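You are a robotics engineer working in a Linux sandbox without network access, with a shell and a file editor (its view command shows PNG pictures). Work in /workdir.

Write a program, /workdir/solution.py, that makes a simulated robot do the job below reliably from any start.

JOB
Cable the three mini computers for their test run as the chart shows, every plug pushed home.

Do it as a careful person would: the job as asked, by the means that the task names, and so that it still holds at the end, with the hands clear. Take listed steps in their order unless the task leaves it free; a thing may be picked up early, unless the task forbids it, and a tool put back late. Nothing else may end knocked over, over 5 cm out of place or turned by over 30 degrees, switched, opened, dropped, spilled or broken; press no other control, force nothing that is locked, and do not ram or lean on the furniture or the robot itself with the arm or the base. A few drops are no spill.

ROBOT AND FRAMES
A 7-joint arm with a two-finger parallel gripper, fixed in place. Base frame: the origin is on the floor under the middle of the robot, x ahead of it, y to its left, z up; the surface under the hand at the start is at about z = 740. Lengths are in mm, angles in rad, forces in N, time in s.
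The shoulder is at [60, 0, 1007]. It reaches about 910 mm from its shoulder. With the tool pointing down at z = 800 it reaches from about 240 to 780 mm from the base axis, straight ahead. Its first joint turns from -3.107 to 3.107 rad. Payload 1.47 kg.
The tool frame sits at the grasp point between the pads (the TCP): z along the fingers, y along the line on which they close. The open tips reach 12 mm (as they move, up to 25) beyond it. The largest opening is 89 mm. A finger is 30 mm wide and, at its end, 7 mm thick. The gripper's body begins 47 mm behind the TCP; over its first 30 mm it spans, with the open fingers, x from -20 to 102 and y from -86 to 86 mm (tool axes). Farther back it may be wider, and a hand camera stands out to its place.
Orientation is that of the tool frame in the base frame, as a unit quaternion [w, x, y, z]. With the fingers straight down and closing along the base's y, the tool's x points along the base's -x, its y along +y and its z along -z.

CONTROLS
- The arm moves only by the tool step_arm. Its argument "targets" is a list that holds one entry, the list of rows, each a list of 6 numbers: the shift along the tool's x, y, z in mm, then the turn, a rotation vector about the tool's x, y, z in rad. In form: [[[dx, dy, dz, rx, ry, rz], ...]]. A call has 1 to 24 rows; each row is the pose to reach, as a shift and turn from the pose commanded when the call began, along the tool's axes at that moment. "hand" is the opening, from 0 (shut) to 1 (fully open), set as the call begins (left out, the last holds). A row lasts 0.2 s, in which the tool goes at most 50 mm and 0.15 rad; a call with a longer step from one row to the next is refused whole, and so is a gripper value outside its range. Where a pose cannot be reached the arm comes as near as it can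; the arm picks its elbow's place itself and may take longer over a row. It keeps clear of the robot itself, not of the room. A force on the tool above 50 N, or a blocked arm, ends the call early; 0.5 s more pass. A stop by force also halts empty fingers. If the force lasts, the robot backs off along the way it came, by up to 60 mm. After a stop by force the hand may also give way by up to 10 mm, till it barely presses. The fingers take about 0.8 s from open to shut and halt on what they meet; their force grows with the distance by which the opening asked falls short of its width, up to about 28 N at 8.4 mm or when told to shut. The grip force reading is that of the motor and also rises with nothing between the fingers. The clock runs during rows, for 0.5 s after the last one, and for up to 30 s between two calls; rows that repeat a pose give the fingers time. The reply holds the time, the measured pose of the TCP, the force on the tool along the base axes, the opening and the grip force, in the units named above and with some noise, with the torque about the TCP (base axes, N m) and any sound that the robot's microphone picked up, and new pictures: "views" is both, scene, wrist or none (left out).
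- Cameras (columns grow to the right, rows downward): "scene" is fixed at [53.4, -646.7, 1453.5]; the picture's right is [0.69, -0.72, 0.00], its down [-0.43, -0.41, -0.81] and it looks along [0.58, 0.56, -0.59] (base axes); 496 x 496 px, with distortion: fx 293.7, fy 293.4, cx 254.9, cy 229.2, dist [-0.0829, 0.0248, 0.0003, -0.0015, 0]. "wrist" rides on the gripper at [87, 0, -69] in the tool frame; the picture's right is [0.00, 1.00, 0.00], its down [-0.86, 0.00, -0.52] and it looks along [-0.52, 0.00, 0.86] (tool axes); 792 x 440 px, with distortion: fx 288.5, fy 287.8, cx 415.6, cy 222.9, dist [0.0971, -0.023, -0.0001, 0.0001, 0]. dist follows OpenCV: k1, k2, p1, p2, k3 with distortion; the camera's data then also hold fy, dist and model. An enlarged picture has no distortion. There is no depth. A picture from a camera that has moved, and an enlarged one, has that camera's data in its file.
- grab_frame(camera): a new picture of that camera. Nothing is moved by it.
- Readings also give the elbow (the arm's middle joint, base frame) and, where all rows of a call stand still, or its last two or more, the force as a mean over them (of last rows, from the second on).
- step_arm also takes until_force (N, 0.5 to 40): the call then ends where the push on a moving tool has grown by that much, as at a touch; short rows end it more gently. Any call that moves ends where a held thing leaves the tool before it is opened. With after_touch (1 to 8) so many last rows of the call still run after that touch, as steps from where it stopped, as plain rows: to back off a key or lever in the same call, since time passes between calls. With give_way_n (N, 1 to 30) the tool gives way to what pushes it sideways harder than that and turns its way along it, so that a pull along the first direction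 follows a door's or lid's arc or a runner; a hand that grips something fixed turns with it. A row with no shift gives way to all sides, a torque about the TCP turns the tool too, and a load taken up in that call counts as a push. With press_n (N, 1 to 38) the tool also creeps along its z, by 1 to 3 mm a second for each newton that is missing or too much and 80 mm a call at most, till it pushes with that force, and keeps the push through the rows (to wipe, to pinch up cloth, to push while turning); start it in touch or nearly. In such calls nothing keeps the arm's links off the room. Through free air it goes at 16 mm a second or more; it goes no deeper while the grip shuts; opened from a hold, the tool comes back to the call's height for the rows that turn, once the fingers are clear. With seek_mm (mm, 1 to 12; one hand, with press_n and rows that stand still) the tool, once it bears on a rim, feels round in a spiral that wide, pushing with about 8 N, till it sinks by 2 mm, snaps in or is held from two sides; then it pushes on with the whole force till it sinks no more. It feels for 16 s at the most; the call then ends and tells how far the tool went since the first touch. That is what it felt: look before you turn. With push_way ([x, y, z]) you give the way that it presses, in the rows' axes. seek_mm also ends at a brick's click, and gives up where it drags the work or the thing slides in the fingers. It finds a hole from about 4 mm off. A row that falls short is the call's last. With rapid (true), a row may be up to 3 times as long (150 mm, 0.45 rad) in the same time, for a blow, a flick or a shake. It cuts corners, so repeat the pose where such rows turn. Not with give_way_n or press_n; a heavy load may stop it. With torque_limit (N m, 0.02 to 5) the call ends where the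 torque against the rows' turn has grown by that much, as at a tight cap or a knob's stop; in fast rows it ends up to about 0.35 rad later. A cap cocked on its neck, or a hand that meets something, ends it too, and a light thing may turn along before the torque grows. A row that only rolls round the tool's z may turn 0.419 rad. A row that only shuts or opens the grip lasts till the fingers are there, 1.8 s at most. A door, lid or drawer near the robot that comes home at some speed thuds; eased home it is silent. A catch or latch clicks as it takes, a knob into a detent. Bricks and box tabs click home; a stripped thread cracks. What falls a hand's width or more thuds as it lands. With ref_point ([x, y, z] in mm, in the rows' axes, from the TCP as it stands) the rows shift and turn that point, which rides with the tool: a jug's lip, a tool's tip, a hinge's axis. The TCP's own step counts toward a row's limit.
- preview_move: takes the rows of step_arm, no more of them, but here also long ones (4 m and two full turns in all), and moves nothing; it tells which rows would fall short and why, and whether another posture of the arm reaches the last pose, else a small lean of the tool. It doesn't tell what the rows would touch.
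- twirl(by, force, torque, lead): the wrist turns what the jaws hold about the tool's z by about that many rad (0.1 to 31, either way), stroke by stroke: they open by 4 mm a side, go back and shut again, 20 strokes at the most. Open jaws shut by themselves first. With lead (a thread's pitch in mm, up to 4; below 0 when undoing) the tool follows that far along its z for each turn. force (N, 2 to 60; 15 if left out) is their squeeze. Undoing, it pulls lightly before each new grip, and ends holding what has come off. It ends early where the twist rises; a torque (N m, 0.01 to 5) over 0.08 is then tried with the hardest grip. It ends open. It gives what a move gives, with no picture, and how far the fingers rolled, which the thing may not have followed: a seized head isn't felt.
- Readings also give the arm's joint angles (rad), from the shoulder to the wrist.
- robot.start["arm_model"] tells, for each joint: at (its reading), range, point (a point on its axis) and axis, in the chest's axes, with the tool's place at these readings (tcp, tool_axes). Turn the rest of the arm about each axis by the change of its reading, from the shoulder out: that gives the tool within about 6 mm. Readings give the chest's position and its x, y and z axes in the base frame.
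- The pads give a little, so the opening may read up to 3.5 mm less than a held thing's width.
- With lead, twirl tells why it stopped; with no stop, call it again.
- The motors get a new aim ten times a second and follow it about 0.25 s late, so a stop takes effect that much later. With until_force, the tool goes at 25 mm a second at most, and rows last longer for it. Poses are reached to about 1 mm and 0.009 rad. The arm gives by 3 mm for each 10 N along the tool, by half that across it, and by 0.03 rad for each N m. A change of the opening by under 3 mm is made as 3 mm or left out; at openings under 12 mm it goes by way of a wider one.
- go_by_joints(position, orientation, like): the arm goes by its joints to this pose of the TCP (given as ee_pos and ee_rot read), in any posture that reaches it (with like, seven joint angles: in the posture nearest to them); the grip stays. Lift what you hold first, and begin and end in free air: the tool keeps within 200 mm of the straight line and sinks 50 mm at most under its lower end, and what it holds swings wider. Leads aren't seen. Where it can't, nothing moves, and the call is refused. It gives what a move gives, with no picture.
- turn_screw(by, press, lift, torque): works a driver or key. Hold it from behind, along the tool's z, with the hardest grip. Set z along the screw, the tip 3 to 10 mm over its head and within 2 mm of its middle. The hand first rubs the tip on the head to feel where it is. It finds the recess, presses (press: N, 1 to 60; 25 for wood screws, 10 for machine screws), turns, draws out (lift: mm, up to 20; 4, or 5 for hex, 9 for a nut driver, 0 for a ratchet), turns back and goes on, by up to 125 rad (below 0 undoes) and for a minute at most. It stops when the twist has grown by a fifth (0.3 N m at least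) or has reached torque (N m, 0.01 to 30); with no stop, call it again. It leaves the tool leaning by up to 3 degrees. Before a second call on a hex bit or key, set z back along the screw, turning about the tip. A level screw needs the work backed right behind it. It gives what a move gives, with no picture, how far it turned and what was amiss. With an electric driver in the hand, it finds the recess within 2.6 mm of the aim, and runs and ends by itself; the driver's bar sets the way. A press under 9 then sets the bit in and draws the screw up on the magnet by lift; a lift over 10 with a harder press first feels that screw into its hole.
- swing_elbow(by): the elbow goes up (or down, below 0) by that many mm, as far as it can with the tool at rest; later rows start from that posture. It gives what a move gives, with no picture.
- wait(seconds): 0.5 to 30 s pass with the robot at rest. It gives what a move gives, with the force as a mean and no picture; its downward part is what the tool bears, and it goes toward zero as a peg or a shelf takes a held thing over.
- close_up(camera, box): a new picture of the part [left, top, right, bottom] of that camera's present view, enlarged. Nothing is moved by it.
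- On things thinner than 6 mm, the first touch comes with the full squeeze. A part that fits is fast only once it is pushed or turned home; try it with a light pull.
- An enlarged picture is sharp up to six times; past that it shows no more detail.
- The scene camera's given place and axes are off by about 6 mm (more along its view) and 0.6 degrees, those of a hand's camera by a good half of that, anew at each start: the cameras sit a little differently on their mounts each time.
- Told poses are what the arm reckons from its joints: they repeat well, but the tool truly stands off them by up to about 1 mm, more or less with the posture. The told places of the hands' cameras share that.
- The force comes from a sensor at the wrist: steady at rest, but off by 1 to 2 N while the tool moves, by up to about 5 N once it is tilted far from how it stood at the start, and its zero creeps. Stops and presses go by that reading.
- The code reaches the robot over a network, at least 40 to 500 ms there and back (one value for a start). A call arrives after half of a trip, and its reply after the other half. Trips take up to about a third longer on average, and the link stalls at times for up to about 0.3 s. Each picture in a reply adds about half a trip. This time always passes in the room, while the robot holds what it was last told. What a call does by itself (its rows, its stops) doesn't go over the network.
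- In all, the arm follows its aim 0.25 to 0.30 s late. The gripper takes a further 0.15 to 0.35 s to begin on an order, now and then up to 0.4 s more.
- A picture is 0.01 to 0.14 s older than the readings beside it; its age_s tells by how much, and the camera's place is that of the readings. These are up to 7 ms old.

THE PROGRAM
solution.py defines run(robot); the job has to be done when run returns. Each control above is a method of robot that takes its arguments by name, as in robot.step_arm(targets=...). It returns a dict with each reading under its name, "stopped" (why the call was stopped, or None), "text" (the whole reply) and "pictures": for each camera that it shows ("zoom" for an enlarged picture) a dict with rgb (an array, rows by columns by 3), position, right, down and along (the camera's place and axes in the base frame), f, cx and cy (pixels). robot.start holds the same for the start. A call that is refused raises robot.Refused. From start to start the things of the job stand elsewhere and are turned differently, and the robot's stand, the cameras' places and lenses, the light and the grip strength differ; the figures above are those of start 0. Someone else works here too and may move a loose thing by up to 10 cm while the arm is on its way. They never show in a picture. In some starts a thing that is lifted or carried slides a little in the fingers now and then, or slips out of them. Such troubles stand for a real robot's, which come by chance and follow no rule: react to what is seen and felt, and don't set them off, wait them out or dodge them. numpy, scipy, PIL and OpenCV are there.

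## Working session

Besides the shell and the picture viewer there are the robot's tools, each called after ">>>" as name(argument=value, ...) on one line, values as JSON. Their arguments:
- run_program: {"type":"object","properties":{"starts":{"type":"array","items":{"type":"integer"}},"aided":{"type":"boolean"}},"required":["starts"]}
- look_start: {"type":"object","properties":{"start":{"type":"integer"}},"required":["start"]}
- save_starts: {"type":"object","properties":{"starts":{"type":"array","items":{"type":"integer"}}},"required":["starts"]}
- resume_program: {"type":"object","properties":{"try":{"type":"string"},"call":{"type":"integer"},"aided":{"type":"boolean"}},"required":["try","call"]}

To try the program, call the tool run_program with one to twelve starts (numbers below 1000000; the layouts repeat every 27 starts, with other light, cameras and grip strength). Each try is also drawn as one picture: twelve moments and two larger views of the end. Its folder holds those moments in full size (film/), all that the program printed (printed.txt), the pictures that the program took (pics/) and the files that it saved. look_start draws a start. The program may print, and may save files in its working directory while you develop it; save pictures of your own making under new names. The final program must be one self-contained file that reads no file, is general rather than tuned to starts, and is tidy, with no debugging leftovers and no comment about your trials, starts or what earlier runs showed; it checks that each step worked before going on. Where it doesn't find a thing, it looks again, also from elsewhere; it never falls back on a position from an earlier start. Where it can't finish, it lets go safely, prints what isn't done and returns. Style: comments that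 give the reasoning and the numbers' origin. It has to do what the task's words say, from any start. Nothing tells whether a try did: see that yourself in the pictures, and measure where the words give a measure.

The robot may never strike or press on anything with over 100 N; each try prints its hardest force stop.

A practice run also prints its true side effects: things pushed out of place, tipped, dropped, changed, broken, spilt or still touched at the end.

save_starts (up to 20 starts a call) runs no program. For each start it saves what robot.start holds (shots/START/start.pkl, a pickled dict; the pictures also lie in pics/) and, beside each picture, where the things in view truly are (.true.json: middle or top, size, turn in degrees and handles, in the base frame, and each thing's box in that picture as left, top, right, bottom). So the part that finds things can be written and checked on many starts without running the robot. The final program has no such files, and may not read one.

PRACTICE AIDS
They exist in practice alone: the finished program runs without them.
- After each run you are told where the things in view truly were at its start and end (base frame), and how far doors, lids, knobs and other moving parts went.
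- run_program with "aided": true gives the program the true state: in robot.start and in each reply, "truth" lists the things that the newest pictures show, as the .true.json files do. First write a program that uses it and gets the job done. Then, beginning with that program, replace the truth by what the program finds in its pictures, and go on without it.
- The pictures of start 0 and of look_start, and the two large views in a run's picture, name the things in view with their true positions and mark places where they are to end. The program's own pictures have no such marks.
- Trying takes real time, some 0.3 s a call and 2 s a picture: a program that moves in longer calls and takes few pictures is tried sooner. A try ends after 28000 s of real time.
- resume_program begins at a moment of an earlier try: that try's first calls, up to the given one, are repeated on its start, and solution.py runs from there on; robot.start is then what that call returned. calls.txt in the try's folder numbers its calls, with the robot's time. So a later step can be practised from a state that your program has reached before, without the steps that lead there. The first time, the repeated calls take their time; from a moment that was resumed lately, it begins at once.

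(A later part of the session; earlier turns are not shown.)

>>> run_program(starts=[10,18,23,12,3,20,25,4,22,8,13,24], aided=true)

```text
start 10: the program ran to its end; ended at 70 s after 29 calls; force stops 0; side effects: none; picture: runs/007_start10/film.png
truly, at the start (base frame, mm): yellow video lead middle [346.0, 251.0, 743.0]; yellow video plug middle [443.0, 337.0, 746.0], turned -57.0 degrees; yellow video plug middle [465.0, 301.0, 746.0], turned -57.0 degrees; red network lead middle [404.0, 155.0, 745.0]; red network plug middle [505.0, 221.0, 746.0], turned -65.0 degrees; red network plug middle [518.0, 190.0, 747.0], turned -64.0 degrees; green network lead middle [388.0, 117.0, 744.0]; green network plug middle [500.0, 71.0, 746.0], turned -121.0 degrees; green network plug middle [478.0, 36.0, 747.0], turned -121.0 degrees; blue network lead middle [385.0, -61.0, 743.0]; blue network plug middle [498.0, -14.0, 746.0], turned -75.0 degrees; blue network plug middle [505.0, -58.0, 746.0], turned -80.0 degrees; black power lead middle [408.0, -126.0, 743.0]; black power plug middle [526.0, -114.0, 746.0], turned -94.0 degrees; black power plug middle [526.0, -153.0, 746.0], turned -96.0 degrees; black power lead middle [273.0, -150.0, 743.0]
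truly, at the end (base frame, mm): yellow video lead middle [346.0, 251.0, 743.0]; yellow video plug middle [443.0, 337.0, 746.0], turned -57.0 degrees; yellow video plug middle [465.0, 301.0, 746.0], turned -57.0 degrees; red network lead middle [404.0, 155.0, 745.0]; red network plug middle [505.0, 221.0, 746.0], turned -65.0 degrees; red network plug middle [518.0, 190.0, 747.0], turned -64.0 degrees; green network lead middle [388.0, 117.0, 744.0]; green network plug middle [500.0, 71.0, 746.0], turned -121.0 degrees; green network plug middle [478.0, 36.0, 747.0], turned -121.0 degrees; blue network lead middle [385.0, -61.0, 743.0]; blue network plug middle [498.0, -14.0, 746.0], turned -75.0 degrees; blue network plug middle [505.0, -58.0, 746.0], turned -80.0 degrees; black power lead middle [408.0, -126.0, 743.0]; black power plug middle [526.0, -114.0, 746.0], turned -94.0 degrees; black power plug middle [526.0, -153.0, 746.0], turned -96.0 degrees; black power lead middle [273.0, -150.0, 743.0]

survey [np.float64(292.99993693922534), np.float64(206.49205665155105), 900] [ 0.  -0.2  1.3] [1.852, -0.908, -1.018, 2.621, -0.794, 1.237, -1.754] None
survey [np.float64(472.99993693922534), np.float64(206.49205665155105), 900] [ 0.1  0.3 -1.1] [2.224, -0.778, -1.534, 2.117, -0.848, 1.218, -2.065] None
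survey [np.float64(472.99993693922534), np.float64(56.492056651551046), 900] [0.2 0.2 0.1] [1.73, -0.897, -1.37, 2.269, -0.92, 1.281, -2.313] None
survey [np.float64(292.99993693922534), np.float64(56.492056651551046), 900] [ 0.1 -0.4 -0.7] [1.22, -1.211, -0.873, 2.815, -0.813, 1.431, -2.168] None
cal [np.float64(483.4617790794439), np.float64(-173.50794334844895), np.float64(901.1774322615543)] [0.2 0.1 0.5] [0.347, -0.229, -0.778, 2.613, 0.246, 0.243, 2.461] None
cal [np.float64(520.2719179217155), np.float64(-209.4972572871029), np.float64(914.7630781644326)] [-0.1 -0.  -0.9] [0.433, 0.211, -1.007, 2.086, 0.588, 0.935, 1.531] None
cal [np.float64(546.4999369392253), np.float64(-173.50794334844895), np.float64(925.7)] [-0.1  0.4  0.9] [0.693, 0.419, -1.168, 1.911, 0.435, 1.096, 2.491] None
cal [np.float64(511.12707228940326), np.float64(-232.53276632734287), np.float64(901.8571239811372)] [ 0.6 -0.2 -0.2] [0.159, 0.41, -0.958, 1.939, 0.904, 1.279, 1.869] None
cal [np.float64(511.12707228940326), np.float64(-114.48312036955501), np.float64(901.8571239811372)] [-0.4  0.2 -0.4] [1.515, 1.005, -1.656, 2.429, 0.983, 0.682, 2.442] None
survey [np.float64(472.99993693922534), np.float64(-93.50794334844895), 900] [ 0.6 -0.7 -0.2] [1.339, 0.712, -1.726, 2.257, 0.778, 1.162, 2.327] None
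survey [np.float64(292.99993693922534), np.float64(-93.50794334844895), 900] [-0.2  0.7 -0.1] [1.857, 1.07, -2.309, 2.801, 0.737, 1.311, 2.115] None
survey [np.float64(292.99993693922534), np.float64(-243.50794334844895), 900] [-0.3 -0.5 -0.6] [1.375, 0.59, -2.225, 2.578, 0.541, 1.021, 1.895] None
survey [np.float64(472.99993693922534), np.float64(-243.50794334844895), 900] [0.4 0.  0.6] [0.686, 0.36, -1.306, 2.096, 0.424, 0.988, 2.297] None
survey [np.float64(472.99993693922534), np.float64(-393.507943348449), 900] [-0.2  0.5 -0.3] [0.051, 0.642, -1.026, 1.688, 0.597, 1.162, 2.002] None
survey [np.float64(292.99993693922534), np.float64(-393.507943348449), 900] [ 0.4 -0.8  0.6] [0.358, 0.284, -1.45, 2.183, 0.342, 0.949, 1.848] None
shut [np.float64(262.99993693922534), -61.6, 900] [-0.2  0.2  0.6] [1.918, 1.342, -2.334, 2.885, 0.785, 1.52, 2.101] None
table [262.8, -61.1, 765.0]

start 18: the program ran to its end; ended at 68 s after 29 calls; force stops 0; side effects: none; picture: runs/007_start18/film.png
truly, at the start (base frame, mm): yellow video lead middle [409.0, 187.0, 743.0]; yellow video plug middle [538.0, 190.0, 746.0], turned -98.0 degrees; yellow video plug middle [532.0, 148.0, 746.0], turned -98.0 degrees; red network lead middle [388.0, 23.0, 744.0]; red network plug middle [497.0, 73.0, 746.0], turned -75.0 degrees; red network plug middle [509.0, 34.0, 747.0], turned -77.0 degrees; green network lead middle [504.0, -12.0, 743.0]; green network plug middle [625.0, -9.0, 746.0], turned -98.0 degrees; green network plug middle [619.0, -50.0, 746.0], turned -98.0 degrees; blue network lead middle [463.0, -182.0, 743.0]; blue network plug middle [555.0, -103.0, 746.0], turned -60.0 degrees; blue network plug middle [576.0, -140.0, 746.0], turned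 -60.0 degrees; black power lead middle [507.0, -292.0, 743.0]; black power plug middle [619.0, -251.0, 746.0], turned -80.0 degrees; black power plug middle [627.0, -293.0, 746.0], turned -80.0 degrees; black power lead middle [422.0, -351.0, 743.0]
truly, at the end (base frame, mm): yellow video lead middle [409.0, 187.0, 743.0]; yellow video plug middle [538.0, 190.0, 746.0], turned -98.0 degrees; yellow video plug middle [532.0, 148.0, 746.0], turned -98.0 degrees; red network lead middle [388.0, 23.0, 744.0]; red network plug middle [497.0, 73.0, 746.0], turned -75.0 degrees; red network plug middle [509.0, 34.0, 747.0], turned -77.0 degrees; green network lead middle [504.0, -12.0, 743.0]; green network plug middle [625.0, -9.0, 746.0], turned -98.0 degrees; green network plug middle [619.0, -50.0, 746.0], turned -98.0 degrees; blue network lead middle [463.0, -182.0, 743.0]; blue network plug middle [555.0, -103.0, 746.0], turned -60.0 degrees; blue network plug middle [576.0, -140.0, 746.0], turned -60.0 degrees; black power lead middle [507.0, -292.0, 743.0]; black power plug middle [619.0, -251.0, 746.0], turned -80.0 degrees; black power plug middle [627.0, -293.0, 746.0], turned -80.0 degrees; black power lead middle [422.0, -351.0, 743.0]
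, 1.682, 1.749] None
survey [np.float64(408.43114612974455), np.float64(-341.99539611516667), 900] [ 1.2 -0.6 -0.1] [-2.693, -1.262, 1.388, 1.97, 1.216, 1.613, 1.578] None
survey [np.float64(588.4311461297445), np.float64(-341.99539611516667), 900] [-0.5  0.5 -0.6] [-2.95, -1.278, 1.55, 1.307, 1.29, 1.669, 2.004] None
survey [np.float64(588.4311461297445), np.float64(-420.0), 900] [ 0.4 47.9 -0.3] [-3.065, -1.278, 1.58, 1.189, 1.293, 1.677, 2.019] None
survey [np.float64(408.43114612974455), np.float64(-420.0), 900] [-0.3 -0.7 -0.1] [-2.955, -1.21, 1.491, 1.751, 1.208, 1.576, 1.564] None
cal [np.float64(598.8929882699631), np.float64(58.00460388483333), np.float64(901.1774322615543)] [ 0.5 -0.7  0.1] [-0.244, 0.096, 0.332, 2.344, -0.328, 0.218, -2.758] None
cal [np.float64(635.7031271122347), np.float64(93.99391782348732), np.float64(914.7630781644326)] [0.4 0.5 0.1] [-0.003, 0.319, 0.265, 1.854, -0.443, 0.848, -1.925] None
cal [np.float64(661.9311461297445), np.float64(58.00460388483333), np.float64(925.7)] [-0.7 -0.6  0.4] [-0.229, 0.517, 0.415, 1.504, -0.213, 1.161, -2.913] None
cal [np.float64(626.5582814799225), np.float64(-1.0202190940606073), np.float64(901.8571239811372)] [ 0.3 -0.5  0. ] [-1.299, 0.812, 1.326, 1.998, -0.454, 0.709, -3.063] None
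cal [np.float64(626.5582814799225), np.float64(117.02942686372728), np.float64(901.8571239811372)] [0.1 0.6 0.4] [-0.335, 0.525, 0.864, 1.792, -1.038, 1.192, -2.108] None
survey [np.float64(588.4311461297445), np.float64(258.00460388483333), 900] [ 0.6  0.5 -0.8] [-0.318, 0.719, 1.031, 1.593, -0.644, 1.206, -2.297] None
survey [np.float64(408.43114612974455), np.float64(258.00460388483333), 900] [-0.6 -1.4 -0.8] [-1.011, 0.319, 1.705, 2.276, -0.398, 0.949, -2.204] None
survey [np.float64(408.43114612974455), np.float64(108.00460388483333), 900] [-0.1  0.7  0.9] [-1.609, 0.654, 2.004, 2.471, -0.674, 1.093, -2.299] None
survey [np.float64(588.4311461297445), np.float64(108.00460388483333), 900] [ 0.4 -0.3  0. ] [-0.805, 0.66, 1.225, 1.824, -0.677, 1.161, -2.491] None
survey [np.float64(588.4311461297445), np.float64(-41.99539611516667), 900] [-0.1  0.1 -0.5] [-1.133, 0.654, 1.269, 1.866, -0.688, 1.154, -2.756] None
survey [np.float64(408.43114612974455), np.float64(-41.99539611516667), 900] [ 0.3 -1.   0.5] [-2.077, 0.707, 2.047, 2.517, -0.705, 1.114, -2.7] None
shut [np.float64(378.43114612974455), 90.0, 900] [-0.   0.9 -0.2] [-1.913, 0.62, 2.232, 2.594, -0.552, 1.037, -2.41] None
table [379.6, 90.0, 764.4]

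start 23: the program ran to its end; ended at 66 s after 29 calls; force stops 0; side effects: none; picture: runs/007_start23/film.png
truly, at the start (base frame, mm): yellow video lead middle [451.0, 334.0, 744.0]; yellow video plug middle [562.0, 407.0, 746.0], turned -64.0 degrees; yellow video plug middle [572.0, 366.0, 746.0], turned -63.0 degrees; red network lead middle [432.0, 263.0, 745.0]; red network plug middle [547.0, 276.0, 746.0], turned -96.0 degrees; red network plug middle [555.0, 237.0, 746.0], turned -93.0 degrees; green network lead middle [488.0, 143.0, 743.0]; green network plug middle [603.0, 168.0, 746.0], turned -80.0 degrees; green network plug middle [611.0, 127.0, 746.0], turned -80.0 degrees; blue network lead middle [432.0, 32.0, 743.0]; blue network plug middle [529.0, 104.0, 746.0], turned -64.0 degrees; blue network plug middle [548.0, 66.0, 746.0], turned -63.0 degrees; black power lead middle [417.0, -55.0, 743.0]; black power plug middle [525.0, -3.0, 746.0], turned -75.0 degrees; black power plug middle [536.0, -44.0, 746.0], turned -75.0 degrees; black power lead middle [401.0, -150.0, 743.0]
truly, at the end (base frame, mm): yellow video lead middle [451.0, 334.0, 744.0]; yellow video plug middle [562.0, 407.0, 746.0], turned -64.0 degrees; yellow video plug middle [572.0, 366.0, 746.0], turned -63.0 degrees; red network lead middle [432.0, 263.0, 745.0]; red network plug middle [547.0, 276.0, 746.0], turned -96.0 degrees; red network plug middle [555.0, 237.0, 746.0], turned -93.0 degrees; green network lead middle [488.0, 143.0, 743.0]; green network plug middle [603.0, 168.0, 746.0], turned -80.0 degrees; green network plug middle [611.0, 127.0, 746.0], turned -80.0 degrees; blue network lead middle [432.0, 32.0, 743.0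]; blue network plug middle [529.0, 104.0, 746.0], turned -64.0 degrees; blue network plug middle [548.0, 66.0, 746.0], turned -63.0 degrees; black power lead middle [417.0, -55.0, 743.0]; black power plug middle [525.0, -3.0, 746.0], turned -75.0 degrees; black power plug middle [536.0, -44.0, 746.0], turned -75.0 degrees; black power lead middle [401.0, -150.0, 743.0]
 [np.float64(406.3071696311439), np.float64(309.263012359355), 900] [-0.6  0.4 -0.6] [2.658, -1.536, -1.227, 2.051, -1.375, 1.859, -1.539] None
survey [np.float64(586.3071696311439), np.float64(309.263012359355), 900] [ 0.7 -0.1 -0.6] [2.866, -1.475, -1.306, 1.408, -1.511, 1.845, -1.988] None
survey [np.float64(586.3071696311439), np.float64(159.26301235935503), 900] [-0.2  0.4  0.4] [2.461, -1.532, -1.248, 1.705, -1.489, 1.89, -2.1] None
survey [np.float64(406.3071696311439), np.float64(159.26301235935503), 900] [ 0.2 -0.1 -0.3] [2.18, -1.635, -1.141, 2.332, -1.311, 1.922, -1.74] None
cal [np.float64(596.7690117713624), np.float64(-70.73698764064497), np.float64(901.1774322615543)] [ 0.3  0.2 -0.1] [0.264, 0.098, -0.377, 2.337, 0.393, 0.236, 2.679] None
cal [np.float64(633.579150613634), np.float64(-106.72630157929896), np.float64(914.7630781644326)] [-0.2  0.   0.4] [0.031, 0.323, -0.319, 1.852, 0.463, 0.857, 1.892] None
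cal [np.float64(659.8071696311439), np.float64(-70.73698764064497), np.float64(925.7)] [ 0.4 -0.5  0.4] [0.236, 0.532, -0.464, 1.494, 0.255, 1.176, 2.868] None
cal [np.float64(624.4343049813218), np.float64(-129.7618106195389), np.float64(901.8571239811372)] [-0.4  0.5 -0.3] [-0.099, 0.398, -0.342, 1.806, 0.789, 1.035, 2.217] None
cal [np.float64(624.4343049813218), np.float64(-11.712164661751032), np.float64(901.8571239811372)] [-0.4 -0.1  0.6] [1.286, 0.768, -1.319, 2.032, 0.414, 0.665, 3.06] None
survey [np.float64(586.3071696311439), np.float64(9.263012359355024), 900] [ 0.5  0.  -0.1] [1.051, 0.581, -1.213, 1.888, 0.614, 1.11, 2.738] None
survey [np.float64(406.3071696311439), np.float64(9.263012359355024), 900] [-0.   0.3  0.2] [2.058, 0.651, -2.101, 2.534, 0.635, 1.077, 2.653] None
survey [np.float64(406.3071696311439), np.float64(-140.73698764064497), 900] [-0.5 -0.4  1.2] [1.766, 0.408, -2.19, 2.475, 0.405, 0.949, 2.431] None
survey [np.float64(586.3071696311439), np.float64(-140.73698764064497), 900] [ 0.3 -0.6 -0.4] [2.321, -0.377, -2.513, 1.834, -0.257, 1.011, 3.058] None
survey [np.float64(586.3071696311439), np.float64(-290.736987640645), 900] [-0.8  0.2 -0.4] [2.213, -0.559, -2.601, 1.557, -0.307, 1.11, 2.826] None
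survey [np.float64(406.3071696311439), np.float64(-290.736987640645), 900] [ 0.3 -0.7  0.8] [1.838, -0.028, -2.536, 2.215, -0.017, 0.902, 2.457] None
shut [np.float64(376.3071696311439), -81.89999999999999, 900] [-1.1 -0.3  0.5] [2.185, 0.513, -2.461, 2.621, 0.382, 0.976, 2.569] None
table [376.0, -82.3, 768.7]

start 12: the program ran to its end; ended at 80 s after 29 calls; force stops 0; side effects: none; picture: runs/007_start12/film.png
truly, at the start (base frame, mm): yellow video lead middle [340.0, 349.0, 743.0]; yellow video plug middle [469.0, 353.0, 746.0], turned -97.0 degrees; yellow video plug middle [464.0, 311.0, 746.0], turned -97.0 degrees; red network lead middle [374.0, 221.0, 743.0]; red network plug middle [494.0, 225.0, 746.0], turned -99.0 degrees; red network plug middle [488.0, 183.0, 746.0], turned -99.0 degrees; green network lead middle [297.0, 144.0, 744.0]; green network plug middle [420.0, 126.0, 746.0], turned -111.0 degrees; green network plug middle [378.0, 45.0, 748.0], turned -133.0 degrees; blue network lead middle [400.0, 75.0, 743.0]; blue network plug middle [517.0, 48.0, 746.0], turned -115.0 degrees; blue network plug middle [501.0, 9.0, 746.0], turned -113.0 degrees; black power lead middle [282.0, -3.0, 743.0]; black power plug middle [400.0, 11.0, 746.0], turned -93.0 degrees; black power plug middle [398.0, -31.0, 746.0], turned -93.0 degrees; black power lead middle [422.0, -135.0, 743.0]
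truly, at the end (base frame, mm): yellow video lead middle [340.0, 349.0, 743.0]; yellow video plug middle [469.0, 353.0, 746.0], turned -97.0 degrees; yellow video plug middle [464.0, 311.0, 746.0], turned -97.0 degrees; red network lead middle [374.0, 221.0, 743.0]; red network plug middle [494.0, 225.0, 746.0], turned -99.0 degrees; red network plug middle [488.0, 183.0, 746.0], turned -99.0 degrees; green network lead middle [297.0, 144.0, 744.0]; green network plug middle [420.0, 126.0, 746.0], turned -111.0 degrees; green network plug middle [378.0, 45.0, 748.0], turned -133.0 degrees; blue network lead middle [400.0, 75.0, 743.0]; blue network plug middle [517.0, 48.0, 746.0], turned -115.0 degrees; blue network plug middle [501.0, 9.0, 746.0], turned -113.0 degrees; black power lead middle [282.0, -3.0, 743.0]; black power plug middle [400.0, 11.0, 746.0], turned -93.0 degrees; black power plug middle [398.0, -31.0, 746.0], turned -93.0 degrees; black power lead middle [422.0, -135.0, 743.0]
04.63882180180735), np.float64(-193.85233051912275), 900] [-0.6 -0.1  0.3] [-1.85, -0.97, 1.049, 2.615, 0.845, 1.286, 1.765] None
survey [np.float64(484.63882180180735), np.float64(-193.85233051912275), 900] [ 0.4 -0.3 -0.8] [-2.213, -0.869, 1.518, 2.089, 0.916, 1.281, 2.065] None
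survey [np.float64(484.63882180180735), np.float64(-343.85233051912275), 900] [ 0.9 -0.1 -0.1] [-2.779, -0.876, 1.747, 1.765, 0.899, 1.316, 1.892] None
survey [np.float64(304.63882180180735), np.float64(-343.85233051912275), 900] [-0.6  0.5 -0.5] [-2.525, -0.745, 1.4, 2.269, 0.81, 1.18, 1.571] None
cal [np.float64(495.1006639420259), np.float64(206.14766948087725), np.float64(901.1774322615543)] [-0.3 -0.5  0. ] [-0.33, -0.117, 0.794, 2.508, -0.485, 0.298, -2.234] None
cal [np.float64(531.9108027842975), np.float64(242.13698341953125), np.float64(914.7630781644326)] [-0.5 -0.  -0.8] [-0.188, 0.286, 0.831, 1.974, -0.62, 0.988, -1.47] None
cal [np.float64(558.1388218018074), np.float64(206.14766948087725), np.float64(925.7)] [0.3 0.1 0.8] [-0.483, 0.456, 1.021, 1.806, -0.424, 1.124, -2.463] None
cal [np.float64(522.7659571519853), np.float64(147.1228465019833), np.float64(901.8571239811372)] [0.2 0.2 0. ] [-1.438, 0.513, 1.628, 2.452, -0.281, 0.377, -2.855] None
cal [np.float64(522.7659571519853), np.float64(265.1724924597712), np.float64(901.8571239811372)] [-0.1 -0.2  0.1] [-0.038, 0.51, 0.916, 1.808, -0.937, 1.356, -1.848] None
survey [np.float64(484.63882180180735), np.float64(406.14766948087725), 900] [-0.5  0.1  0.7] [-0.035, 0.735, 1.073, 1.599, -0.677, 1.218, -1.972] None
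survey [np.float64(304.63882180180735), np.float64(406.14766948087725), 900] [ 0.1  0.6 -0.2] [-0.265, 0.435, 1.401, 2.108, -0.508, 1.016, -1.74] None
survey [np.float64(304.63882180180735), np.float64(256.14766948087725), 900] [-1.2 -0.   0.2] [-1.154, 0.681, 2.049, 2.51, -0.679, 1.098, -1.777] None
survey [np.float64(484.63882180180735), np.float64(256.14766948087725), 900] [ 0.7  1.1 -0.2] [-0.663, 0.627, 1.396, 1.995, -0.689, 1.138, -2.114] None
survey [np.float64(484.63882180180735), np.float64(106.14766948087724), 900] [-0.8 -0.4 -0.3] [-1.286, 0.644, 1.677, 2.231, -0.728, 1.108, -2.351] None
survey [np.float64(304.63882180180735), np.float64(106.14766948087724), 900] [0.2 0.7 0.5] [-1.805, 0.983, 2.286, 2.758, -0.724, 1.257, -2.107] None
shut [np.float64(274.63882180180735), 70.23333333333333, 900] [-0.3  0.2  0. ] [-1.969, 1.182, 2.361, 2.864, -0.723, 1.386, -2.164] None
table [274.1, 70.2, 764.3]

start 3: the program ran to its end; ended at 68 s after 29 calls; force stops 0; side effects: none; picture: runs/007_start3/film.png
truly, at the start (base frame, mm): yellow video lead middle [368.0, 199.0, 743.0]; yellow video plug middle [493.0, 231.0, 746.0], turned -85.0 degrees; yellow video plug middle [497.0, 189.0, 746.0], turned -85.0 degrees; red network lead middle [447.0, 56.0, 743.0]; red network plug middle [562.0, 94.0, 746.0], turned -82.0 degrees; red network plug middle [568.0, 53.0, 746.0], turned -82.0 degrees; green network lead middle [447.0, -28.0, 743.0]; green network plug middle [564.0, 6.0, 746.0], turned -84.0 degrees; green network plug middle [568.0, -35.0, 746.0], turned -84.0 degrees; blue network lead middle [432.0, -134.0, 743.0]; blue network plug middle [551.0, -112.0, 746.0], turned -90.0 degrees; blue network plug middle [551.0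, -154.0, 746.0], turned -90.0 degrees; black power lead middle [444.0, -276.0, 743.0]; black power plug middle [551.0, -239.0, 746.0], turned -68.0 degrees; black power plug middle [567.0, -278.0, 746.0], turned -68.0 degrees; black power lead middle [355.0, -322.0, 743.0]
truly, at the end (base frame, mm): yellow video lead middle [368.0, 199.0, 743.0]; yellow video plug middle [493.0, 231.0, 746.0], turned -85.0 degrees; yellow video plug middle [497.0, 189.0, 746.0], turned -85.0 degrees; red network lead middle [447.0, 56.0, 743.0]; red network plug middle [562.0, 94.0, 746.0], turned -82.0 degrees; red network plug middle [568.0, 53.0, 746.0], turned -82.0 degrees; green network lead middle [447.0, -28.0, 743.0]; green network plug middle [564.0, 6.0, 746.0], turned -84.0 degrees; green network plug middle [568.0, -35.0, 746.0], turned -84.0 degrees; blue network lead middle [432.0, -134.0, 743.0]; blue network plug middle [551.0, -112.0, 746.0], turned -90.0 degrees; blue network plug middle [551.0, -154.0, 746.0], turned -90.0 degrees; black power lead middle [444.0, -276.0, 743.0]; black power plug middle [551.0, -239.0, 746.0], turned -68.0 degrees; black power plug middle [567.0, -278.0, 746.0], turned -68.0 degrees; black power lead middle [355.0, -322.0, 743.0]
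8] None
survey [np.float64(348.97143829386073), np.float64(-344.55127497143644), 900] [-0.6 -0.5 -0.3] [-2.677, -1.25, 1.344, 2.115, 1.178, 1.595, 1.452] None
survey [np.float64(528.9714382938607), np.float64(-344.55127497143644), 900] [ 0.7 -0.1  0.3] [-2.834, -1.267, 1.494, 1.571, 1.271, 1.642, 1.857] None
survey [np.float64(528.9714382938607), np.float64(-420.0), 900] [ 0.  11.8  0.3] [-3.06, -1.26, 1.557, 1.354, 1.265, 1.649, 1.855] None
survey [np.float64(348.97143829386073), np.float64(-420.0), 900] [0.3 0.2 0.2] [-2.937, -1.206, 1.443, 1.89, 1.187, 1.574, 1.429] None
cal [np.float64(539.4332804340793), np.float64(55.44872502856359), np.float64(901.1774322615543)] [-0.1 -0.2  0.1] [-0.279, -0.099, 0.393, 2.569, -0.143, 0.162, -2.88] None
cal [np.float64(576.2434192763509), np.float64(91.43803896721758), np.float64(914.7630781644326)] [-0.2 -0.1  0.2] [-0.262, 0.147, 0.532, 2.098, -0.456, 0.792, -1.885] None
cal [np.float64(602.4714382938607), np.float64(55.44872502856359), np.float64(925.7)] [ 0.1  0.3 -0.2] [-0.466, 0.351, 0.644, 1.791, -0.236, 1.08, -2.876] None
cal [np.float64(567.0985736440387), np.float64(-3.5760979503303503), np.float64(901.8571239811372)] [ 0.1 -0.1  0.4] [-1.564, 0.77, 1.494, 2.238, -0.456, 0.646, -3.061] None
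cal [np.float64(567.0985736440387), np.float64(114.47354800745751), np.float64(901.8571239811372)] [ 0.5 -0.1  0. ] [-0.546, 0.391, 1.065, 2.019, -0.997, 1.147, -2.049] None
survey [np.float64(528.9714382938607), np.float64(255.4487250285636), 900] [-0.8  0.5 -0.5] [-0.515, 0.625, 1.218, 1.854, -0.654, 1.14, -2.203] None
survey [np.float64(348.97143829386073), np.float64(255.4487250285636), 900] [ 0.  -0.2  0.8] [-1.175, 0.522, 1.969, 2.421, -0.567, 1.016, -1.97] None
survey [np.float64(348.97143829386073), np.float64(105.44872502856359), 900] [-0.2  0.2  0.1] [-1.689, 0.897, 2.138, 2.634, -0.775, 1.227, -2.143] None
survey [np.float64(528.9714382938607), np.float64(105.44872502856359), 900] [ 0.7 -0.4  0. ] [-1.082, 0.698, 1.51, 2.053, -0.771, 1.171, -2.37] None
survey [np.float64(528.9714382938607), np.float64(-44.55127497143641), 900] [-1.2  0.4 -0.7] [-1.449, 0.757, 1.573, 2.091, -0.822, 1.199, -2.644] None
survey [np.float64(348.97143829386073), np.float64(-44.55127497143641), 900] [ 1.3 -0.5 -0.4] [-2.168, 1.03, 2.133, 2.667, -0.845, 1.318, -2.578] None
shut [np.float64(318.97143829386073), 85.93333333333334, 900] [-1.2  0.6 -0.6] [-1.95, 0.904, 2.325, 2.756, -0.665, 1.192, -2.253] None
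table [317.9, 85.4, 764.5]

start 20: the program ran to its end; ended at 77 s after 29 calls; force stops 0; side effects: none; picture: runs/007_start20/film.png
truly, at the start (base frame, mm): yellow video lead middle [394.0, 267.0, 743.0]; yellow video plug middle [523.0, 263.0, 746.0], turned -101.0 degrees; yellow video plug middle [515.0, 222.0, 746.0], turned -101.0 degrees; red network lead middle [367.0, 186.0, 743.0]; red network plug middle [475.0, 132.0, 746.0], turned -126.0 degrees; red network plug middle [450.0, 99.0, 746.0], turned -126.0 degrees; green network lead middle [322.0, 2.0, 743.0]; green network plug middle [438.0, 38.0, 746.0], turned -83.0 degrees; green network plug middle [443.0, -4.0, 746.0], turned -83.0 degrees; blue network lead middle [436.0, -56.0, 743.0]; blue network plug middle [512.0, 39.0, 746.0], turned -57.0 degrees; blue network plug middle [535.0, 4.0, 746.0], turned -57.0 degrees; black power lead middle [409.0, -191.0, 743.0]; black power plug middle [519.0, -144.0, 746.0], turned -77.0 degrees; black power plug middle [528.0, -185.0, 746.0], turned -77.0 degrees; black power lead middle [406.0, -261.0, 743.0]
truly, at the end (base frame, mm): yellow video lead middle [394.0, 267.0, 743.0]; yellow video plug middle [523.0, 263.0, 746.0], turned -101.0 degrees; yellow video plug middle [515.0, 222.0, 746.0], turned -101.0 degrees; red network lead middle [367.0, 186.0, 743.0]; red network plug middle [475.0, 132.0, 746.0], turned -126.0 degrees; red network plug middle [450.0, 99.0, 746.0], turned -126.0 degrees; green network lead middle [322.0, 2.0, 743.0]; green network plug middle [438.0, 38.0, 746.0], turned -83.0 degrees; green network plug middle [443.0, -4.0, 746.0], turned -83.0 degrees; blue network lead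 middle [436.0, -56.0, 743.0]; blue network plug middle [512.0, 39.0, 746.0], turned -57.0 degrees; blue network plug middle [535.0, 4.0, 746.0], turned -57.0 degrees; black power lead middle [409.0, -191.0, 743.0]; black power plug middle [519.0, -144.0, 746.0], turned -77.0 degrees; black power plug middle [528.0, -185.0, 746.0], turned -77.0 degrees; black power lead middle [406.0, -261.0, 743.0]
 -1.564] None
survey [np.float64(302.34814952872694), np.float64(155.4035315547643), 900] [-0.4 -0.2  0.3] [1.78, -1.185, -1.037, 2.669, -0.932, 1.449, -1.768] None
survey [np.float64(482.34814952872694), np.float64(155.4035315547643), 900] [-0.  -0.4 -1.1] [2.105, -1.056, -1.412, 2.136, -1.054, 1.421, -2.04] None
survey [np.float64(482.34814952872694), np.float64(5.403531554764314), 900] [-0.7 -0.4 -0.5] [1.696, -1.164, -1.328, 2.231, -1.105, 1.499, -2.316] None
survey [np.float64(302.34814952872694), np.float64(5.403531554764314), 900] [0.3 0.7 1.1] [1.197, -1.403, -0.955, 2.775, -0.935, 1.625, -2.246] None
cal [np.float64(492.8099916689455), np.float64(-224.5964684452357), np.float64(901.1774322615543)] [0.3 0.5 0.6] [0.328, -0.086, -0.833, 2.468, 0.562, 0.339, 2.129] None
cal [np.float64(529.6201305112171), np.float64(-260.5857823838897), np.float64(914.7630781644326)] [ 0.2 -0.  -0.9] [0.18, 0.337, -0.871, 1.93, 0.653, 1.026, 1.429] None
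cal [np.float64(555.8481495287269), np.float64(-224.5964684452357), np.float64(925.7)] [-0.1  0.3  0.8] [0.445, 0.48, -1.026, 1.784, 0.449, 1.136, 2.407] None
cal [np.float64(520.4752848789049), np.float64(-283.62129142412965), np.float64(901.8571239811372)] [ 0.   0.6 -0.2] [-0.08, 0.511, -0.82, 1.759, 0.902, 1.36, 1.848] None
cal [np.float64(520.4752848789049), np.float64(-165.57164546634175), np.float64(901.8571239811372)] [ 0.3 -0.4  0.5] [1.407, 0.379, -1.66, 2.456, -0.024, 0.346, 3.047] None
survey [np.float64(482.34814952872694), np.float64(-144.5964684452357), 900] [ 0.3 -0.  -0.2] [1.189, 0.195, -1.552, 2.234, 0.239, 0.916, 2.634] None
survey [np.float64(302.34814952872694), np.float64(-144.5964684452357), 900] [-0.1  0.6  0.5] [1.843, 0.775, -2.409, 2.737, 0.55, 1.103, 2.145] None
survey [np.float64(302.34814952872694), np.float64(-294.5964684452357), 900] [-0.3 -0.6 -0.8] [1.466, 0.281, -2.374, 2.457, 0.255, 0.906, 2.054] None
survey [np.float64(482.34814952872694), np.float64(-294.5964684452357), 900] [ 0.7  0.5 -0.4] [1.688, -0.347, -2.215, 1.958, -0.333, 0.995, 2.772] None
survey [np.float64(482.34814952872694), np.float64(-420.0), 900] [-0.7 -0.2 -0.3] [1.737, -0.627, -2.332, 1.574, -0.485, 1.152, 2.653] None
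survey [np.float64(302.34814952872694), np.float64(-420.0), 900] [-0.3  0.   0.8] [1.234, -0.194, -2.246, 2.089, -0.188, 0.939, 2.234] None
shut [np.float64(272.34814952872694), -74.46666666666667, 900] [ 0.2 -0.2  1.8] [1.888, 1.23, -2.33, 2.85, 0.761, 1.442, 2.1] None
table [272.9, -74.3, 764.6]

start 25: the program ran to its end; ended at 76 s after 29 calls; force stops 0; side effects: none; picture: runs/007_start25/film.png
truly, at the start (base frame, mm): yellow video lead middle [344.0, 309.0, 743.0]; yellow video plug middle [464.0, 358.0, 746.0], turned -58.0 degrees; red network lead middle [348.0, 128.0, 744.0]; red network plug middle [409.0, 229.0, 746.0], turned -46.0 degrees; red network plug middle [456.0, 194.0, 746.0], turned -54.0 degrees; green network lead middle [309.0, 86.0, 746.0]; green network plug middle [415.0, 143.0, 747.0], turned -71.0 degrees; green network plug middle [428.0, 104.0, 746.0], turned -76.0 degrees; blue network lead middle [369.0, -31.0, 743.0]; blue network plug middle [489.0, -5.0, 746.0], turned -87.0 degrees; blue network plug middle [486.0, -47.0, 746.0], turned -87.0 degrees; black power lead middle [291.0, -89.0, 744.0]; black power plug middle [410.0, -65.0, 747.0], turned -87.0 degrees; black power plug middle [406.0, -111.0, 747.0], turned -89.0 degrees; black power lead middle [409.0, -103.0, 743.0]; black power plug middle [527.0, -112.0, 746.0], turned -104.0 degrees
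truly, at the end (base frame, mm): yellow video lead middle [344.0, 309.0, 743.0]; yellow video plug middle [441.0, 394.0, 746.0], turned -58.0 degrees; yellow video plug middle [464.0, 358.0, 746.0], turned -58.0 degrees; red network lead middle [348.0, 128.0, 744.0]; red network plug middle [409.0, 229.0, 746.0], turned -46.0 degrees; red network plug middle [456.0, 194.0, 746.0], turned -54.0 degrees; green network lead middle [309.0, 86.0, 746.0]; green network plug middle [415.0, 143.0, 747.0], turned -71.0 degrees; green network plug middle [428.0, 104.0, 746.0], turned -76.0 degrees; blue network lead middle [369.0, -31.0, 743.0]; blue network plug middle [489.0, -5.0, 746.0], turned -87.0 degrees; blue network plug middle [486.0, -47.0, 746.0], turned -87.0 degrees; black power lead middle [291.0, -89.0, 744.0]; black power plug middle [410.0, -65.0, 747.0], turned -87.0 degrees; black power plug middle [406.0, -111.0, 747.0], turned -89.0 degrees; black power lead middle [409.0, -103.0, 743.0]
.float64(296.5584228093164), np.float64(-192.78851124581453), 900] [ 0.1  0.2 -0.6] [-1.836, -0.984, 1.033, 2.634, 0.838, 1.292, 1.758] None
survey [np.float64(476.5584228093164), np.float64(-192.78851124581453), 900] [-0.3  0.9  0.4] [-2.182, -0.857, 1.491, 2.124, 0.915, 1.276, 2.044] None
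survey [np.float64(476.5584228093164), np.float64(-342.78851124581456), 900] [-0.1 -0.5  0.4] [-2.754, -0.86, 1.731, 1.803, 0.888, 1.297, 1.885] None
survey [np.float64(296.5584228093164), np.float64(-342.78851124581456), 900] [0.  0.9 0.2] [-2.517, -0.759, 1.379, 2.285, 0.813, 1.187, 1.555] None
cal [np.float64(487.020264949535), np.float64(207.21148875418547), np.float64(901.1774322615543)] [-0.   0.2  0.5] [-0.325, -0.148, 0.806, 2.529, -0.445, 0.298, -2.246] None
cal [np.float64(523.8304037918066), np.float64(243.2008026928395), np.float64(914.7630781644326)] [-0.4 -0.4  0.2] [-0.284, 0.279, 0.935, 2.005, -0.634, 0.983, -1.457] None
cal [np.float64(550.0584228093164), np.float64(207.21148875418547), np.float64(925.7)] [0.1 0.5 0.3] [-0.529, 0.452, 1.075, 1.838, -0.442, 1.117, -2.431] None
cal [np.float64(514.6855581594943), np.float64(148.18666577529154), np.float64(901.8571239811372)] [ 0.1 -0.6  0.1] [-1.466, 0.581, 1.646, 2.471, -0.415, 0.394, -2.761] None
cal [np.float64(514.6855581594943), np.float64(266.2363117330794), np.float64(901.8571239811372)] [-0.4  0.3 -0.4] [-0.049, 0.506, 0.941, 1.826, -0.942, 1.367, -1.827] None
survey [np.float64(476.5584228093164), np.float64(407.21148875418544), 900] [0.  0.2 0.2] [-0.045, 0.735, 1.093, 1.618, -0.682, 1.218, -1.951] None
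survey [np.float64(296.5584228093164), np.float64(407.21148875418544), 900] [-0.2 -1.3 -0.6] [-0.288, 0.44, 1.436, 2.128, -0.52, 1.014, -1.719] None
survey [np.float64(296.5584228093164), np.float64(257.21148875418544), 900] [-0.6  0.4  1.3] [-1.143, 0.698, 2.061, 2.519, -0.686, 1.114, -1.752] None
survey [np.float64(476.5584228093164), np.float64(257.21148875418544), 900] [ 0.  -0.1  0.1] [-0.696, 0.637, 1.44, 2.025, -0.709, 1.138, -2.08] None
survey [np.float64(476.5584228093164), np.float64(107.21148875418545), 900] [ 0.6 -0.5 -0.5] [-1.3, 0.686, 1.707, 2.248, -0.764, 1.133, -2.321] None
survey [np.float64(296.5584228093164), np.float64(107.21148875418545), 900] [0.  0.6 0. ] [-1.796, 1.018, 2.295, 2.775, -0.728, 1.279, -2.077] None
shut [np.float64(266.5584228093164), 69.23333333333333, 900] [-0.3  0.6 -0.4] [-1.965, 1.225, 2.374, 2.882, -0.724, 1.419, -2.145] None
table [266.3, 70.2, 764.0]

start 4: the program ran to its end; ended at 74 s after 29 calls; force stops 0; side effects: none; picture: runs/007_start4/film.png
truly, at the start (base frame, mm): yellow video lead middle [402.0, 275.0, 743.0]; yellow video plug middle [522.0, 321.0, 746.0], turned -78.0 degrees; yellow video plug middle [531.0, 280.0, 746.0], turned -78.0 degrees; red network lead middle [320.0, 95.0, 743.0]; red network plug middle [418.0, 165.0, 746.0], turned -64.0 degrees; red network plug middle [436.0, 128.0, 746.0], turned -64.0 degrees; green network lead middle [407.0, -5.0, 748.0]; green network plug middle [503.0, 68.0, 747.0], turned -62.0 degrees; green network plug middle [523.0, 30.0, 746.0], turned -62.0 degrees; blue network lead middle [404.0, -37.0, 746.0]; blue network plug middle [525.0, -26.0, 747.0], turned -94.0 degrees; blue network plug middle [519.0, -54.0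, 747.0], turned -87.0 degrees; black power lead middle [394.0, -61.0, 746.0]; black power plug middle [503.0, -110.0, 746.0], turned -124.0 degrees; black power plug middle [478.0, -145.0, 746.0], turned -125.0 degrees; black power lead middle [462.0, -282.0, 743.0]
truly, at the end (base frame, mm): yellow video lead middle [402.0, 275.0, 743.0]; yellow video plug middle [522.0, 321.0, 746.0], turned -78.0 degrees; yellow video plug middle [531.0, 280.0, 746.0], turned -78.0 degrees; red network lead middle [320.0, 95.0, 743.0]; red network plug middle [418.0, 165.0, 746.0], turned -64.0 degrees; red network plug middle [436.0, 128.0, 746.0], turned -64.0 degrees; green network lead middle [407.0, -5.0, 748.0]; green network plug middle [503.0, 68.0, 747.0], turned -62.0 degrees; green network plug middle [523.0, 30.0, 746.0], turned -62.0 degrees; blue network lead middle [404.0, -37.0, 746.0]; blue network plug middle [525.0, -26.0, 747.0], turned -94.0 degrees; blue network plug middle [519.0, -54.0, 747.0], turned -87.0 degrees; black power lead middle [394.0, -61.0, 746.0]; black power plug middle [503.0, -110.0, 746.0], turned -124.0 degrees; black power plug middle [478.0, -145.0, 746.0], turned -125.0 degrees; black power lead middle [462.0, -282.0, 743.0]
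[np.float64(350.8483328215216), np.float64(215.17246218070807), 900] [-0.1  0.   0.8] [-1.344, 0.602, 2.056, 2.491, -0.618, 1.054, -2.005] None
survey [np.float64(530.8483328215216), np.float64(215.17246218070807), 900] [0.4 1.1 0.3] [-0.642, 0.579, 1.251, 1.916, -0.623, 1.114, -2.285] None
survey [np.float64(530.8483328215216), np.float64(65.17246218070805), 900] [-0.6 -0.4 -0.7] [-1.176, 0.501, 1.438, 2.103, -0.579, 1.045, -2.58] None
survey [np.float64(350.8483328215216), np.float64(65.17246218070805), 900] [ 0.9 -0.3 -0.7] [-1.965, 0.817, 2.243, 2.679, -0.679, 1.148, -2.354] None
cal [np.float64(541.3101749617401), np.float64(-164.82753781929193), np.float64(901.1774322615543)] [-0.7 -1.3  0.5] [0.264, -0.003, -0.593, 2.424, 0.576, 0.286, 2.302] None
cal [np.float64(578.1203138040117), np.float64(-200.81685175794593), np.float64(914.7630781644326)] [ 0.4  1.  -0.3] [0.126, 0.311, -0.641, 1.909, 0.576, 0.941, 1.625] None
cal [np.float64(604.3483328215216), np.float64(-164.82753781929193), np.float64(925.7)] [-0.3  0.2  0.2] [0.346, 0.473, -0.775, 1.679, 0.358, 1.138, 2.608] None
cal [np.float64(568.9754681716995), np.float64(-223.85236079818588), np.float64(901.8571239811372)] [-0.7 -0.5  0. ] [-0.075, 0.452, -0.635, 1.778, 0.86, 1.23, 2.007] None
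cal [np.float64(568.9754681716995), np.float64(-105.802714840398), np.float64(901.8571239811372)] [ 0.2 -0.3 -0.3] [1.3, 0.511, -1.428, 2.3, 0.148, 0.445, 3.058] None
survey [np.float64(530.8483328215216), np.float64(-84.82753781929195), 900] [-0.5  0.6 -0.4] [1.045, 0.353, -1.304, 2.103, 0.408, 0.983, 2.663] None
survey [np.float64(350.8483328215216), np.float64(-84.82753781929195), 900] [-0.1  0.7 -0.7] [1.986, 0.735, -2.307, 2.681, 0.597, 1.084, 2.367] None
survey [np.float64(350.8483328215216), np.float64(-234.82753781929193), 900] [ 0.4 -0.9  0.7] [1.611, 0.337, -2.316, 2.475, 0.305, 0.925, 2.222] None
survey [np.float64(530.8483328215216), np.float64(-234.82753781929193), 900] [-0.6  0.7  0. ] [1.81, -0.41, -2.171, 1.915, -0.391, 1.018, 2.948] None
survey [np.float64(530.8483328215216), np.float64(-384.82753781929193), 900] [-0.7 -0.1  0.3] [1.862, -0.672, -2.334, 1.503, -0.511, 1.183, 2.759] None
survey [np.float64(350.8483328215216), np.float64(-384.82753781929193), 900] [0.5 0.5 0.2] [1.288, -0.206, -2.171, 2.094, -0.208, 0.942, 2.375] None
shut [np.float64(320.8483328215216), -79.16666666666667, 900] [-1.5 -0.3 -0.5] [1.937, 0.934, -2.295, 2.749, 0.696, 1.222, 2.246] None
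table [319.8, -80.4, 765.0]

start 22: the program ran to its end; ended at 76 s after 29 calls; force stops 0; side effects: none; picture: runs/007_start22/film.png
truly, at the start (base frame, mm): yellow video lead middle [415.0, 322.0, 743.0]; yellow video plug middle [544.0, 316.0, 746.0], turned -102.0 degrees; yellow video plug middle [535.0, 276.0, 746.0], turned -101.0 degrees; red network lead middle [437.0, 192.0, 743.0]; red network plug middle [542.0, 253.0, 746.0], turned -75.0 degrees; red network plug middle [563.0, 183.0, 747.0], turned -80.0 degrees; green network lead middle [506.0, 152.0, 744.0]; green network plug middle [622.0, 116.0, 746.0], turned -121.0 degrees; green network plug middle [602.0, 78.0, 746.0], turned -115.0 degrees; blue network lead middle [424.0, 26.0, 743.0]; blue network plug middle [542.0, -2.0, 746.0], turned -113.0 degrees; blue network plug middle [525.0, -40.0, 746.0], turned -113.0 degrees; black power lead middle [479.0, -195.0, 743.0]; black power plug middle [576.0, -125.0, 746.0], turned -65.0 degrees; black power plug middle [594.0, -163.0, 746.0], turned -65.0 degrees; black power lead middle [520.0, -313.0, 743.0]
truly, at the end (base frame, mm): yellow video lead middle [415.0, 322.0, 743.0]; yellow video plug middle [544.0, 316.0, 746.0], turned -102.0 degrees; yellow video plug middle [535.0, 276.0, 746.0], turned -101.0 degrees; red network lead middle [437.0, 192.0, 743.0]; red network plug middle [542.0, 253.0, 746.0], turned -75.0 degrees; red network plug middle [563.0, 183.0, 747.0], turned -80.0 degrees; green network lead middle [506.0, 152.0, 744.0]; green network plug middle [622.0, 116.0, 746.0], turned -121.0 degrees; green network plug middle [602.0, 78.0, 746.0], turned -115.0 degrees; blue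 network lead middle [424.0, 26.0, 743.0]; blue network plug middle [542.0, -2.0, 746.0], turned -113.0 degrees; blue network plug middle [525.0, -40.0, 746.0], turned -113.0 degrees; black power lead middle [479.0, -195.0, 743.0]; black power plug middle [576.0, -125.0, 746.0], turned -65.0 degrees; black power plug middle [594.0, -163.0, 746.0], turned -65.0 degrees; black power lead middle [520.0, -313.0, 743.0]
survey [np.float64(408.35747565291297), np.float64(209.74725469280162), 900] [-0.9  0.1 -0.1] [2.183, -1.183, -1.297, 2.283, -1.103, 1.51, -1.777] None
survey [np.float64(588.357475652913), np.float64(209.74725469280162), 900] [ 0.  -0.2 -0.3] [2.529, -1.185, -1.546, 1.641, -1.185, 1.567, -2.11] None
survey [np.float64(588.357475652913), np.float64(59.74725469280162), 900] [-0.4 -0.3  0.5] [2.145, -1.206, -1.471, 1.805, -1.196, 1.578, -2.314] None
survey [np.float64(408.35747565291297), np.float64(59.74725469280162), 900] [0.1 1.  0.8] [1.688, -1.276, -1.194, 2.443, -1.093, 1.578, -2.093] None
cal [np.float64(598.8193177931315), np.float64(-170.25274530719838), np.float64(901.1774322615543)] [-0.1  0.4  0.4] [0.147, 0.183, -0.459, 2.21, 0.674, 0.353, 2.265] None
cal [np.float64(635.6294566354031), np.float64(-206.24205924585237), np.float64(914.7630781644326)] [ 0.2 -0.3 -1.2] [-0.094, 0.466, -0.407, 1.656, 0.55, 1.0, 1.7] None
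cal [np.float64(661.857475652913), np.float64(-170.25274530719838), np.float64(925.7)] [-0.6  0.9  1.3] [0.138, 0.634, -0.585, 1.377, 0.349, 1.227, 2.672] None
cal [np.float64(626.4846110030909), np.float64(-229.27756828609233), np.float64(901.8571239811372)] [ 0.4 -0.1 -1.1] [-0.253, 0.59, -0.412, 1.525, 0.812, 1.248, 2.121] None
cal [np.float64(626.4846110030909), np.float64(-111.22792232830444), np.float64(901.8571239811372)] [ 0.5 -0.4  0.3] [0.995, 0.576, -1.169, 2.07, 0.166, 0.511, 3.061] None
survey [np.float64(588.357475652913), np.float64(-90.25274530719838), 900] [-0.2 -0.1  0. ] [0.702, 0.475, -1.0, 1.862, 0.454, 1.052, 2.663] None
survey [np.float64(408.35747565291297), np.float64(-90.25274530719838), 900] [-0.2 -0.7  0. ] [0.328, -0.33, -0.571, 2.527, -0.218, 0.911, 3.056] None
survey [np.float64(408.35747565291297), np.float64(-240.25274530719838), 900] [0.  0.5 0.7] [0.22, -0.101, -0.81, 2.321, -0.098, 0.892, 2.62] None
survey [np.float64(588.357475652913), np.float64(-240.25274530719838), 900] [0.1 0.9 0.7] [0.141, 0.522, -0.695, 1.663, 0.374, 1.089, 2.473] None
survey [np.float64(588.357475652913), np.float64(-390.2527453071984), 900] [-0.8  0.1 -0.6] [-0.25, 0.815, -0.641, 1.187, 0.469, 1.286, 2.278] None
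survey [np.float64(408.35747565291297), np.float64(-390.2527453071984), 900] [-0.2  0.5 -0.3] [-0.094, 0.344, -0.822, 1.929, 0.3, 0.995, 2.093] None
shut [np.float64(378.35747565291297), -69.76666666666667, 900] [-0.7 -0.3 -0.3] [0.115, -0.431, -0.325, 2.644, -0.173, 0.915, 3.063] None
table [378.0, -70.1, 764.4]

start 8: the program ran to its end; ended at 71 s after 29 calls; force stops 0; side effects: none; picture: runs/007_start8/film.png
truly, at the start (base frame, mm): yellow video lead middle [496.0, 338.0, 744.0]; yellow video plug middle [615.0, 389.0, 746.0], turned -75.0 degrees; yellow video plug middle [622.0, 351.0, 746.0], turned -79.0 degrees; red network lead middle [492.0, 269.0, 744.0]; red network plug middle [609.0, 255.0, 746.0], turned -107.0 degrees; red network plug middle [603.0, 216.0, 746.0], turned -106.0 degrees; green network lead middle [498.0, 57.0, 743.0]; green network plug middle [598.0, 126.0, 746.0], turned -65.0 degrees; green network plug middle [615.0, 88.0, 746.0], turned -65.0 degrees; blue network lead middle [479.0, -34.0, 743.0]; blue network plug middle [592.0, 11.0, 746.0], turned -78.0 degrees; blue network plug middle [600.0, -30.0, 746.0], turned -78.0 degrees; black power lead middle [510.0, -172.0, 743.0]; black power plug middle [602.0, -96.0, 746.0], turned -60.0 degrees; black power plug middle [623.0, -132.0, 746.0], turned -60.0 degrees; black power lead middle [496.0, -254.0, 743.0]
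truly, at the end (base frame, mm): yellow video lead middle [496.0, 338.0, 744.0]; yellow video plug middle [615.0, 389.0, 746.0], turned -75.0 degrees; yellow video plug middle [622.0, 351.0, 746.0], turned -79.0 degrees; red network lead middle [492.0, 269.0, 744.0]; red network plug middle [609.0, 255.0, 746.0], turned -107.0 degrees; red network plug middle [603.0, 216.0, 746.0], turned -106.0 degrees; green network lead middle [498.0, 57.0, 743.0]; green network plug middle [598.0, 126.0, 746.0], turned -65.0 degrees; green network plug middle [615.0, 88.0, 746.0], turned -65.0 degrees; blue network lead middle [479.0, -34.0, 743.0]; blue network plug middle [592.0, 11.0, 746.0], turned -78.0 degrees; blue network plug middle [600.0, -30.0, 746.0], turned -78.0 degrees; black power lead middle [510.0, -172.0, 743.0]; black power plug middle [602.0, -96.0, 746.0], turned -60.0 degrees; black power lead middle [496.0, -254.0, 743.0]; black power plug middle [602.0, -200.0, 746.0], turned -73.0 degrees
vey [np.float64(396.80472593993215), np.float64(254.67093425879355), 900] [0.2 0.4 0.4] [-0.33, -0.127, 0.963, 2.325, 0.131, 0.892, -2.597] None
survey [np.float64(576.8047259399322), np.float64(254.67093425879355), 900] [ 0.1 -0.9 -1.8] [-0.182, 0.543, 0.78, 1.679, -0.415, 1.094, -2.419] None
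survey [np.float64(576.8047259399322), np.float64(104.67093425879354), 900] [-0.8 -0.2  0.7] [-0.518, 0.354, 0.796, 1.904, -0.297, 1.011, -2.731] None
survey [np.float64(396.80472593993215), np.float64(104.67093425879354), 900] [0.5 0.4 0. ] [-0.34, -0.374, 0.623, 2.55, 0.274, 0.918, -3.06] None
cal [np.float64(587.2665680801507), np.float64(-125.32906574120646), np.float64(901.1774322615543)] [0.3 0.8 0.8] [0.187, 0.101, -0.408, 2.318, 0.545, 0.278, 2.435] None
cal [np.float64(624.0767069224223), np.float64(-161.31837967986047), np.float64(914.7630781644326)] [-0.5 -0.8 -0.9] [-0.03, 0.361, -0.375, 1.803, 0.499, 0.916, 1.78] None
cal [np.float64(650.3047259399322), np.float64(-125.32906574120646), np.float64(925.7)] [0.7 0.  1.2] [0.229, 0.553, -0.578, 1.494, 0.318, 1.187, 2.744] None
cal [np.float64(614.9318612901101), np.float64(-184.3538887201004), np.float64(901.8571239811372)] [-0.7  0.3 -0.2] [-0.134, 0.468, -0.44, 1.714, 0.813, 1.148, 2.133] None
cal [np.float64(614.9318612901101), np.float64(-66.30424276231253), np.float64(901.8571239811372)] [0.8 0.3 0. ] [1.19, 0.649, -1.285, 2.105, 0.284, 0.559, 3.058] None
survey [np.float64(576.8047259399322), np.float64(-45.329065741206456), 900] [-0.5 -0.3 -0.1] [0.923, 0.482, -1.145, 1.936, 0.508, 1.051, 2.695] None
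survey [np.float64(396.80472593993215), np.float64(-45.329065741206456), 900] [1.1 0.7 1.1] [1.969, 0.628, -2.159, 2.555, 0.592, 1.059, 2.534] None
survey [np.float64(396.80472593993215), np.float64(-195.32906574120645), 900] [-0.2  0.3 -0.1] [1.618, 0.318, -2.173, 2.429, 0.325, 0.923, 2.358] None
survey [np.float64(576.8047259399322), np.float64(-195.32906574120645), 900] [-0.3 -0.6 -0.2] [2.032, -0.482, -2.267, 1.792, -0.419, 1.059, 3.063] None
survey [np.float64(576.8047259399322), np.float64(-345.3290657412065), 900] [-0.2 -0.9  0. ] [2.019, -0.709, -2.388, 1.421, -0.494, 1.206, 2.826] None
survey [np.float64(396.80472593993215), np.float64(-345.3290657412065), 900] [-0.6  1.3  0.9] [1.438, -0.187, -2.199, 2.101, -0.188, 0.937, 2.491] None
shut [np.float64(366.80472593993215), -83.03333333333335, 900] [-0.3  0.2  0.3] [1.934, 0.693, -2.246, 2.628, 0.597, 1.077, 2.379] None
table [366.7, -83.3, 764.5]

start 13: the program ran to its end; ended at 72 s after 29 calls; force stops 0; side effects: none; picture: runs/007_start13/film.png
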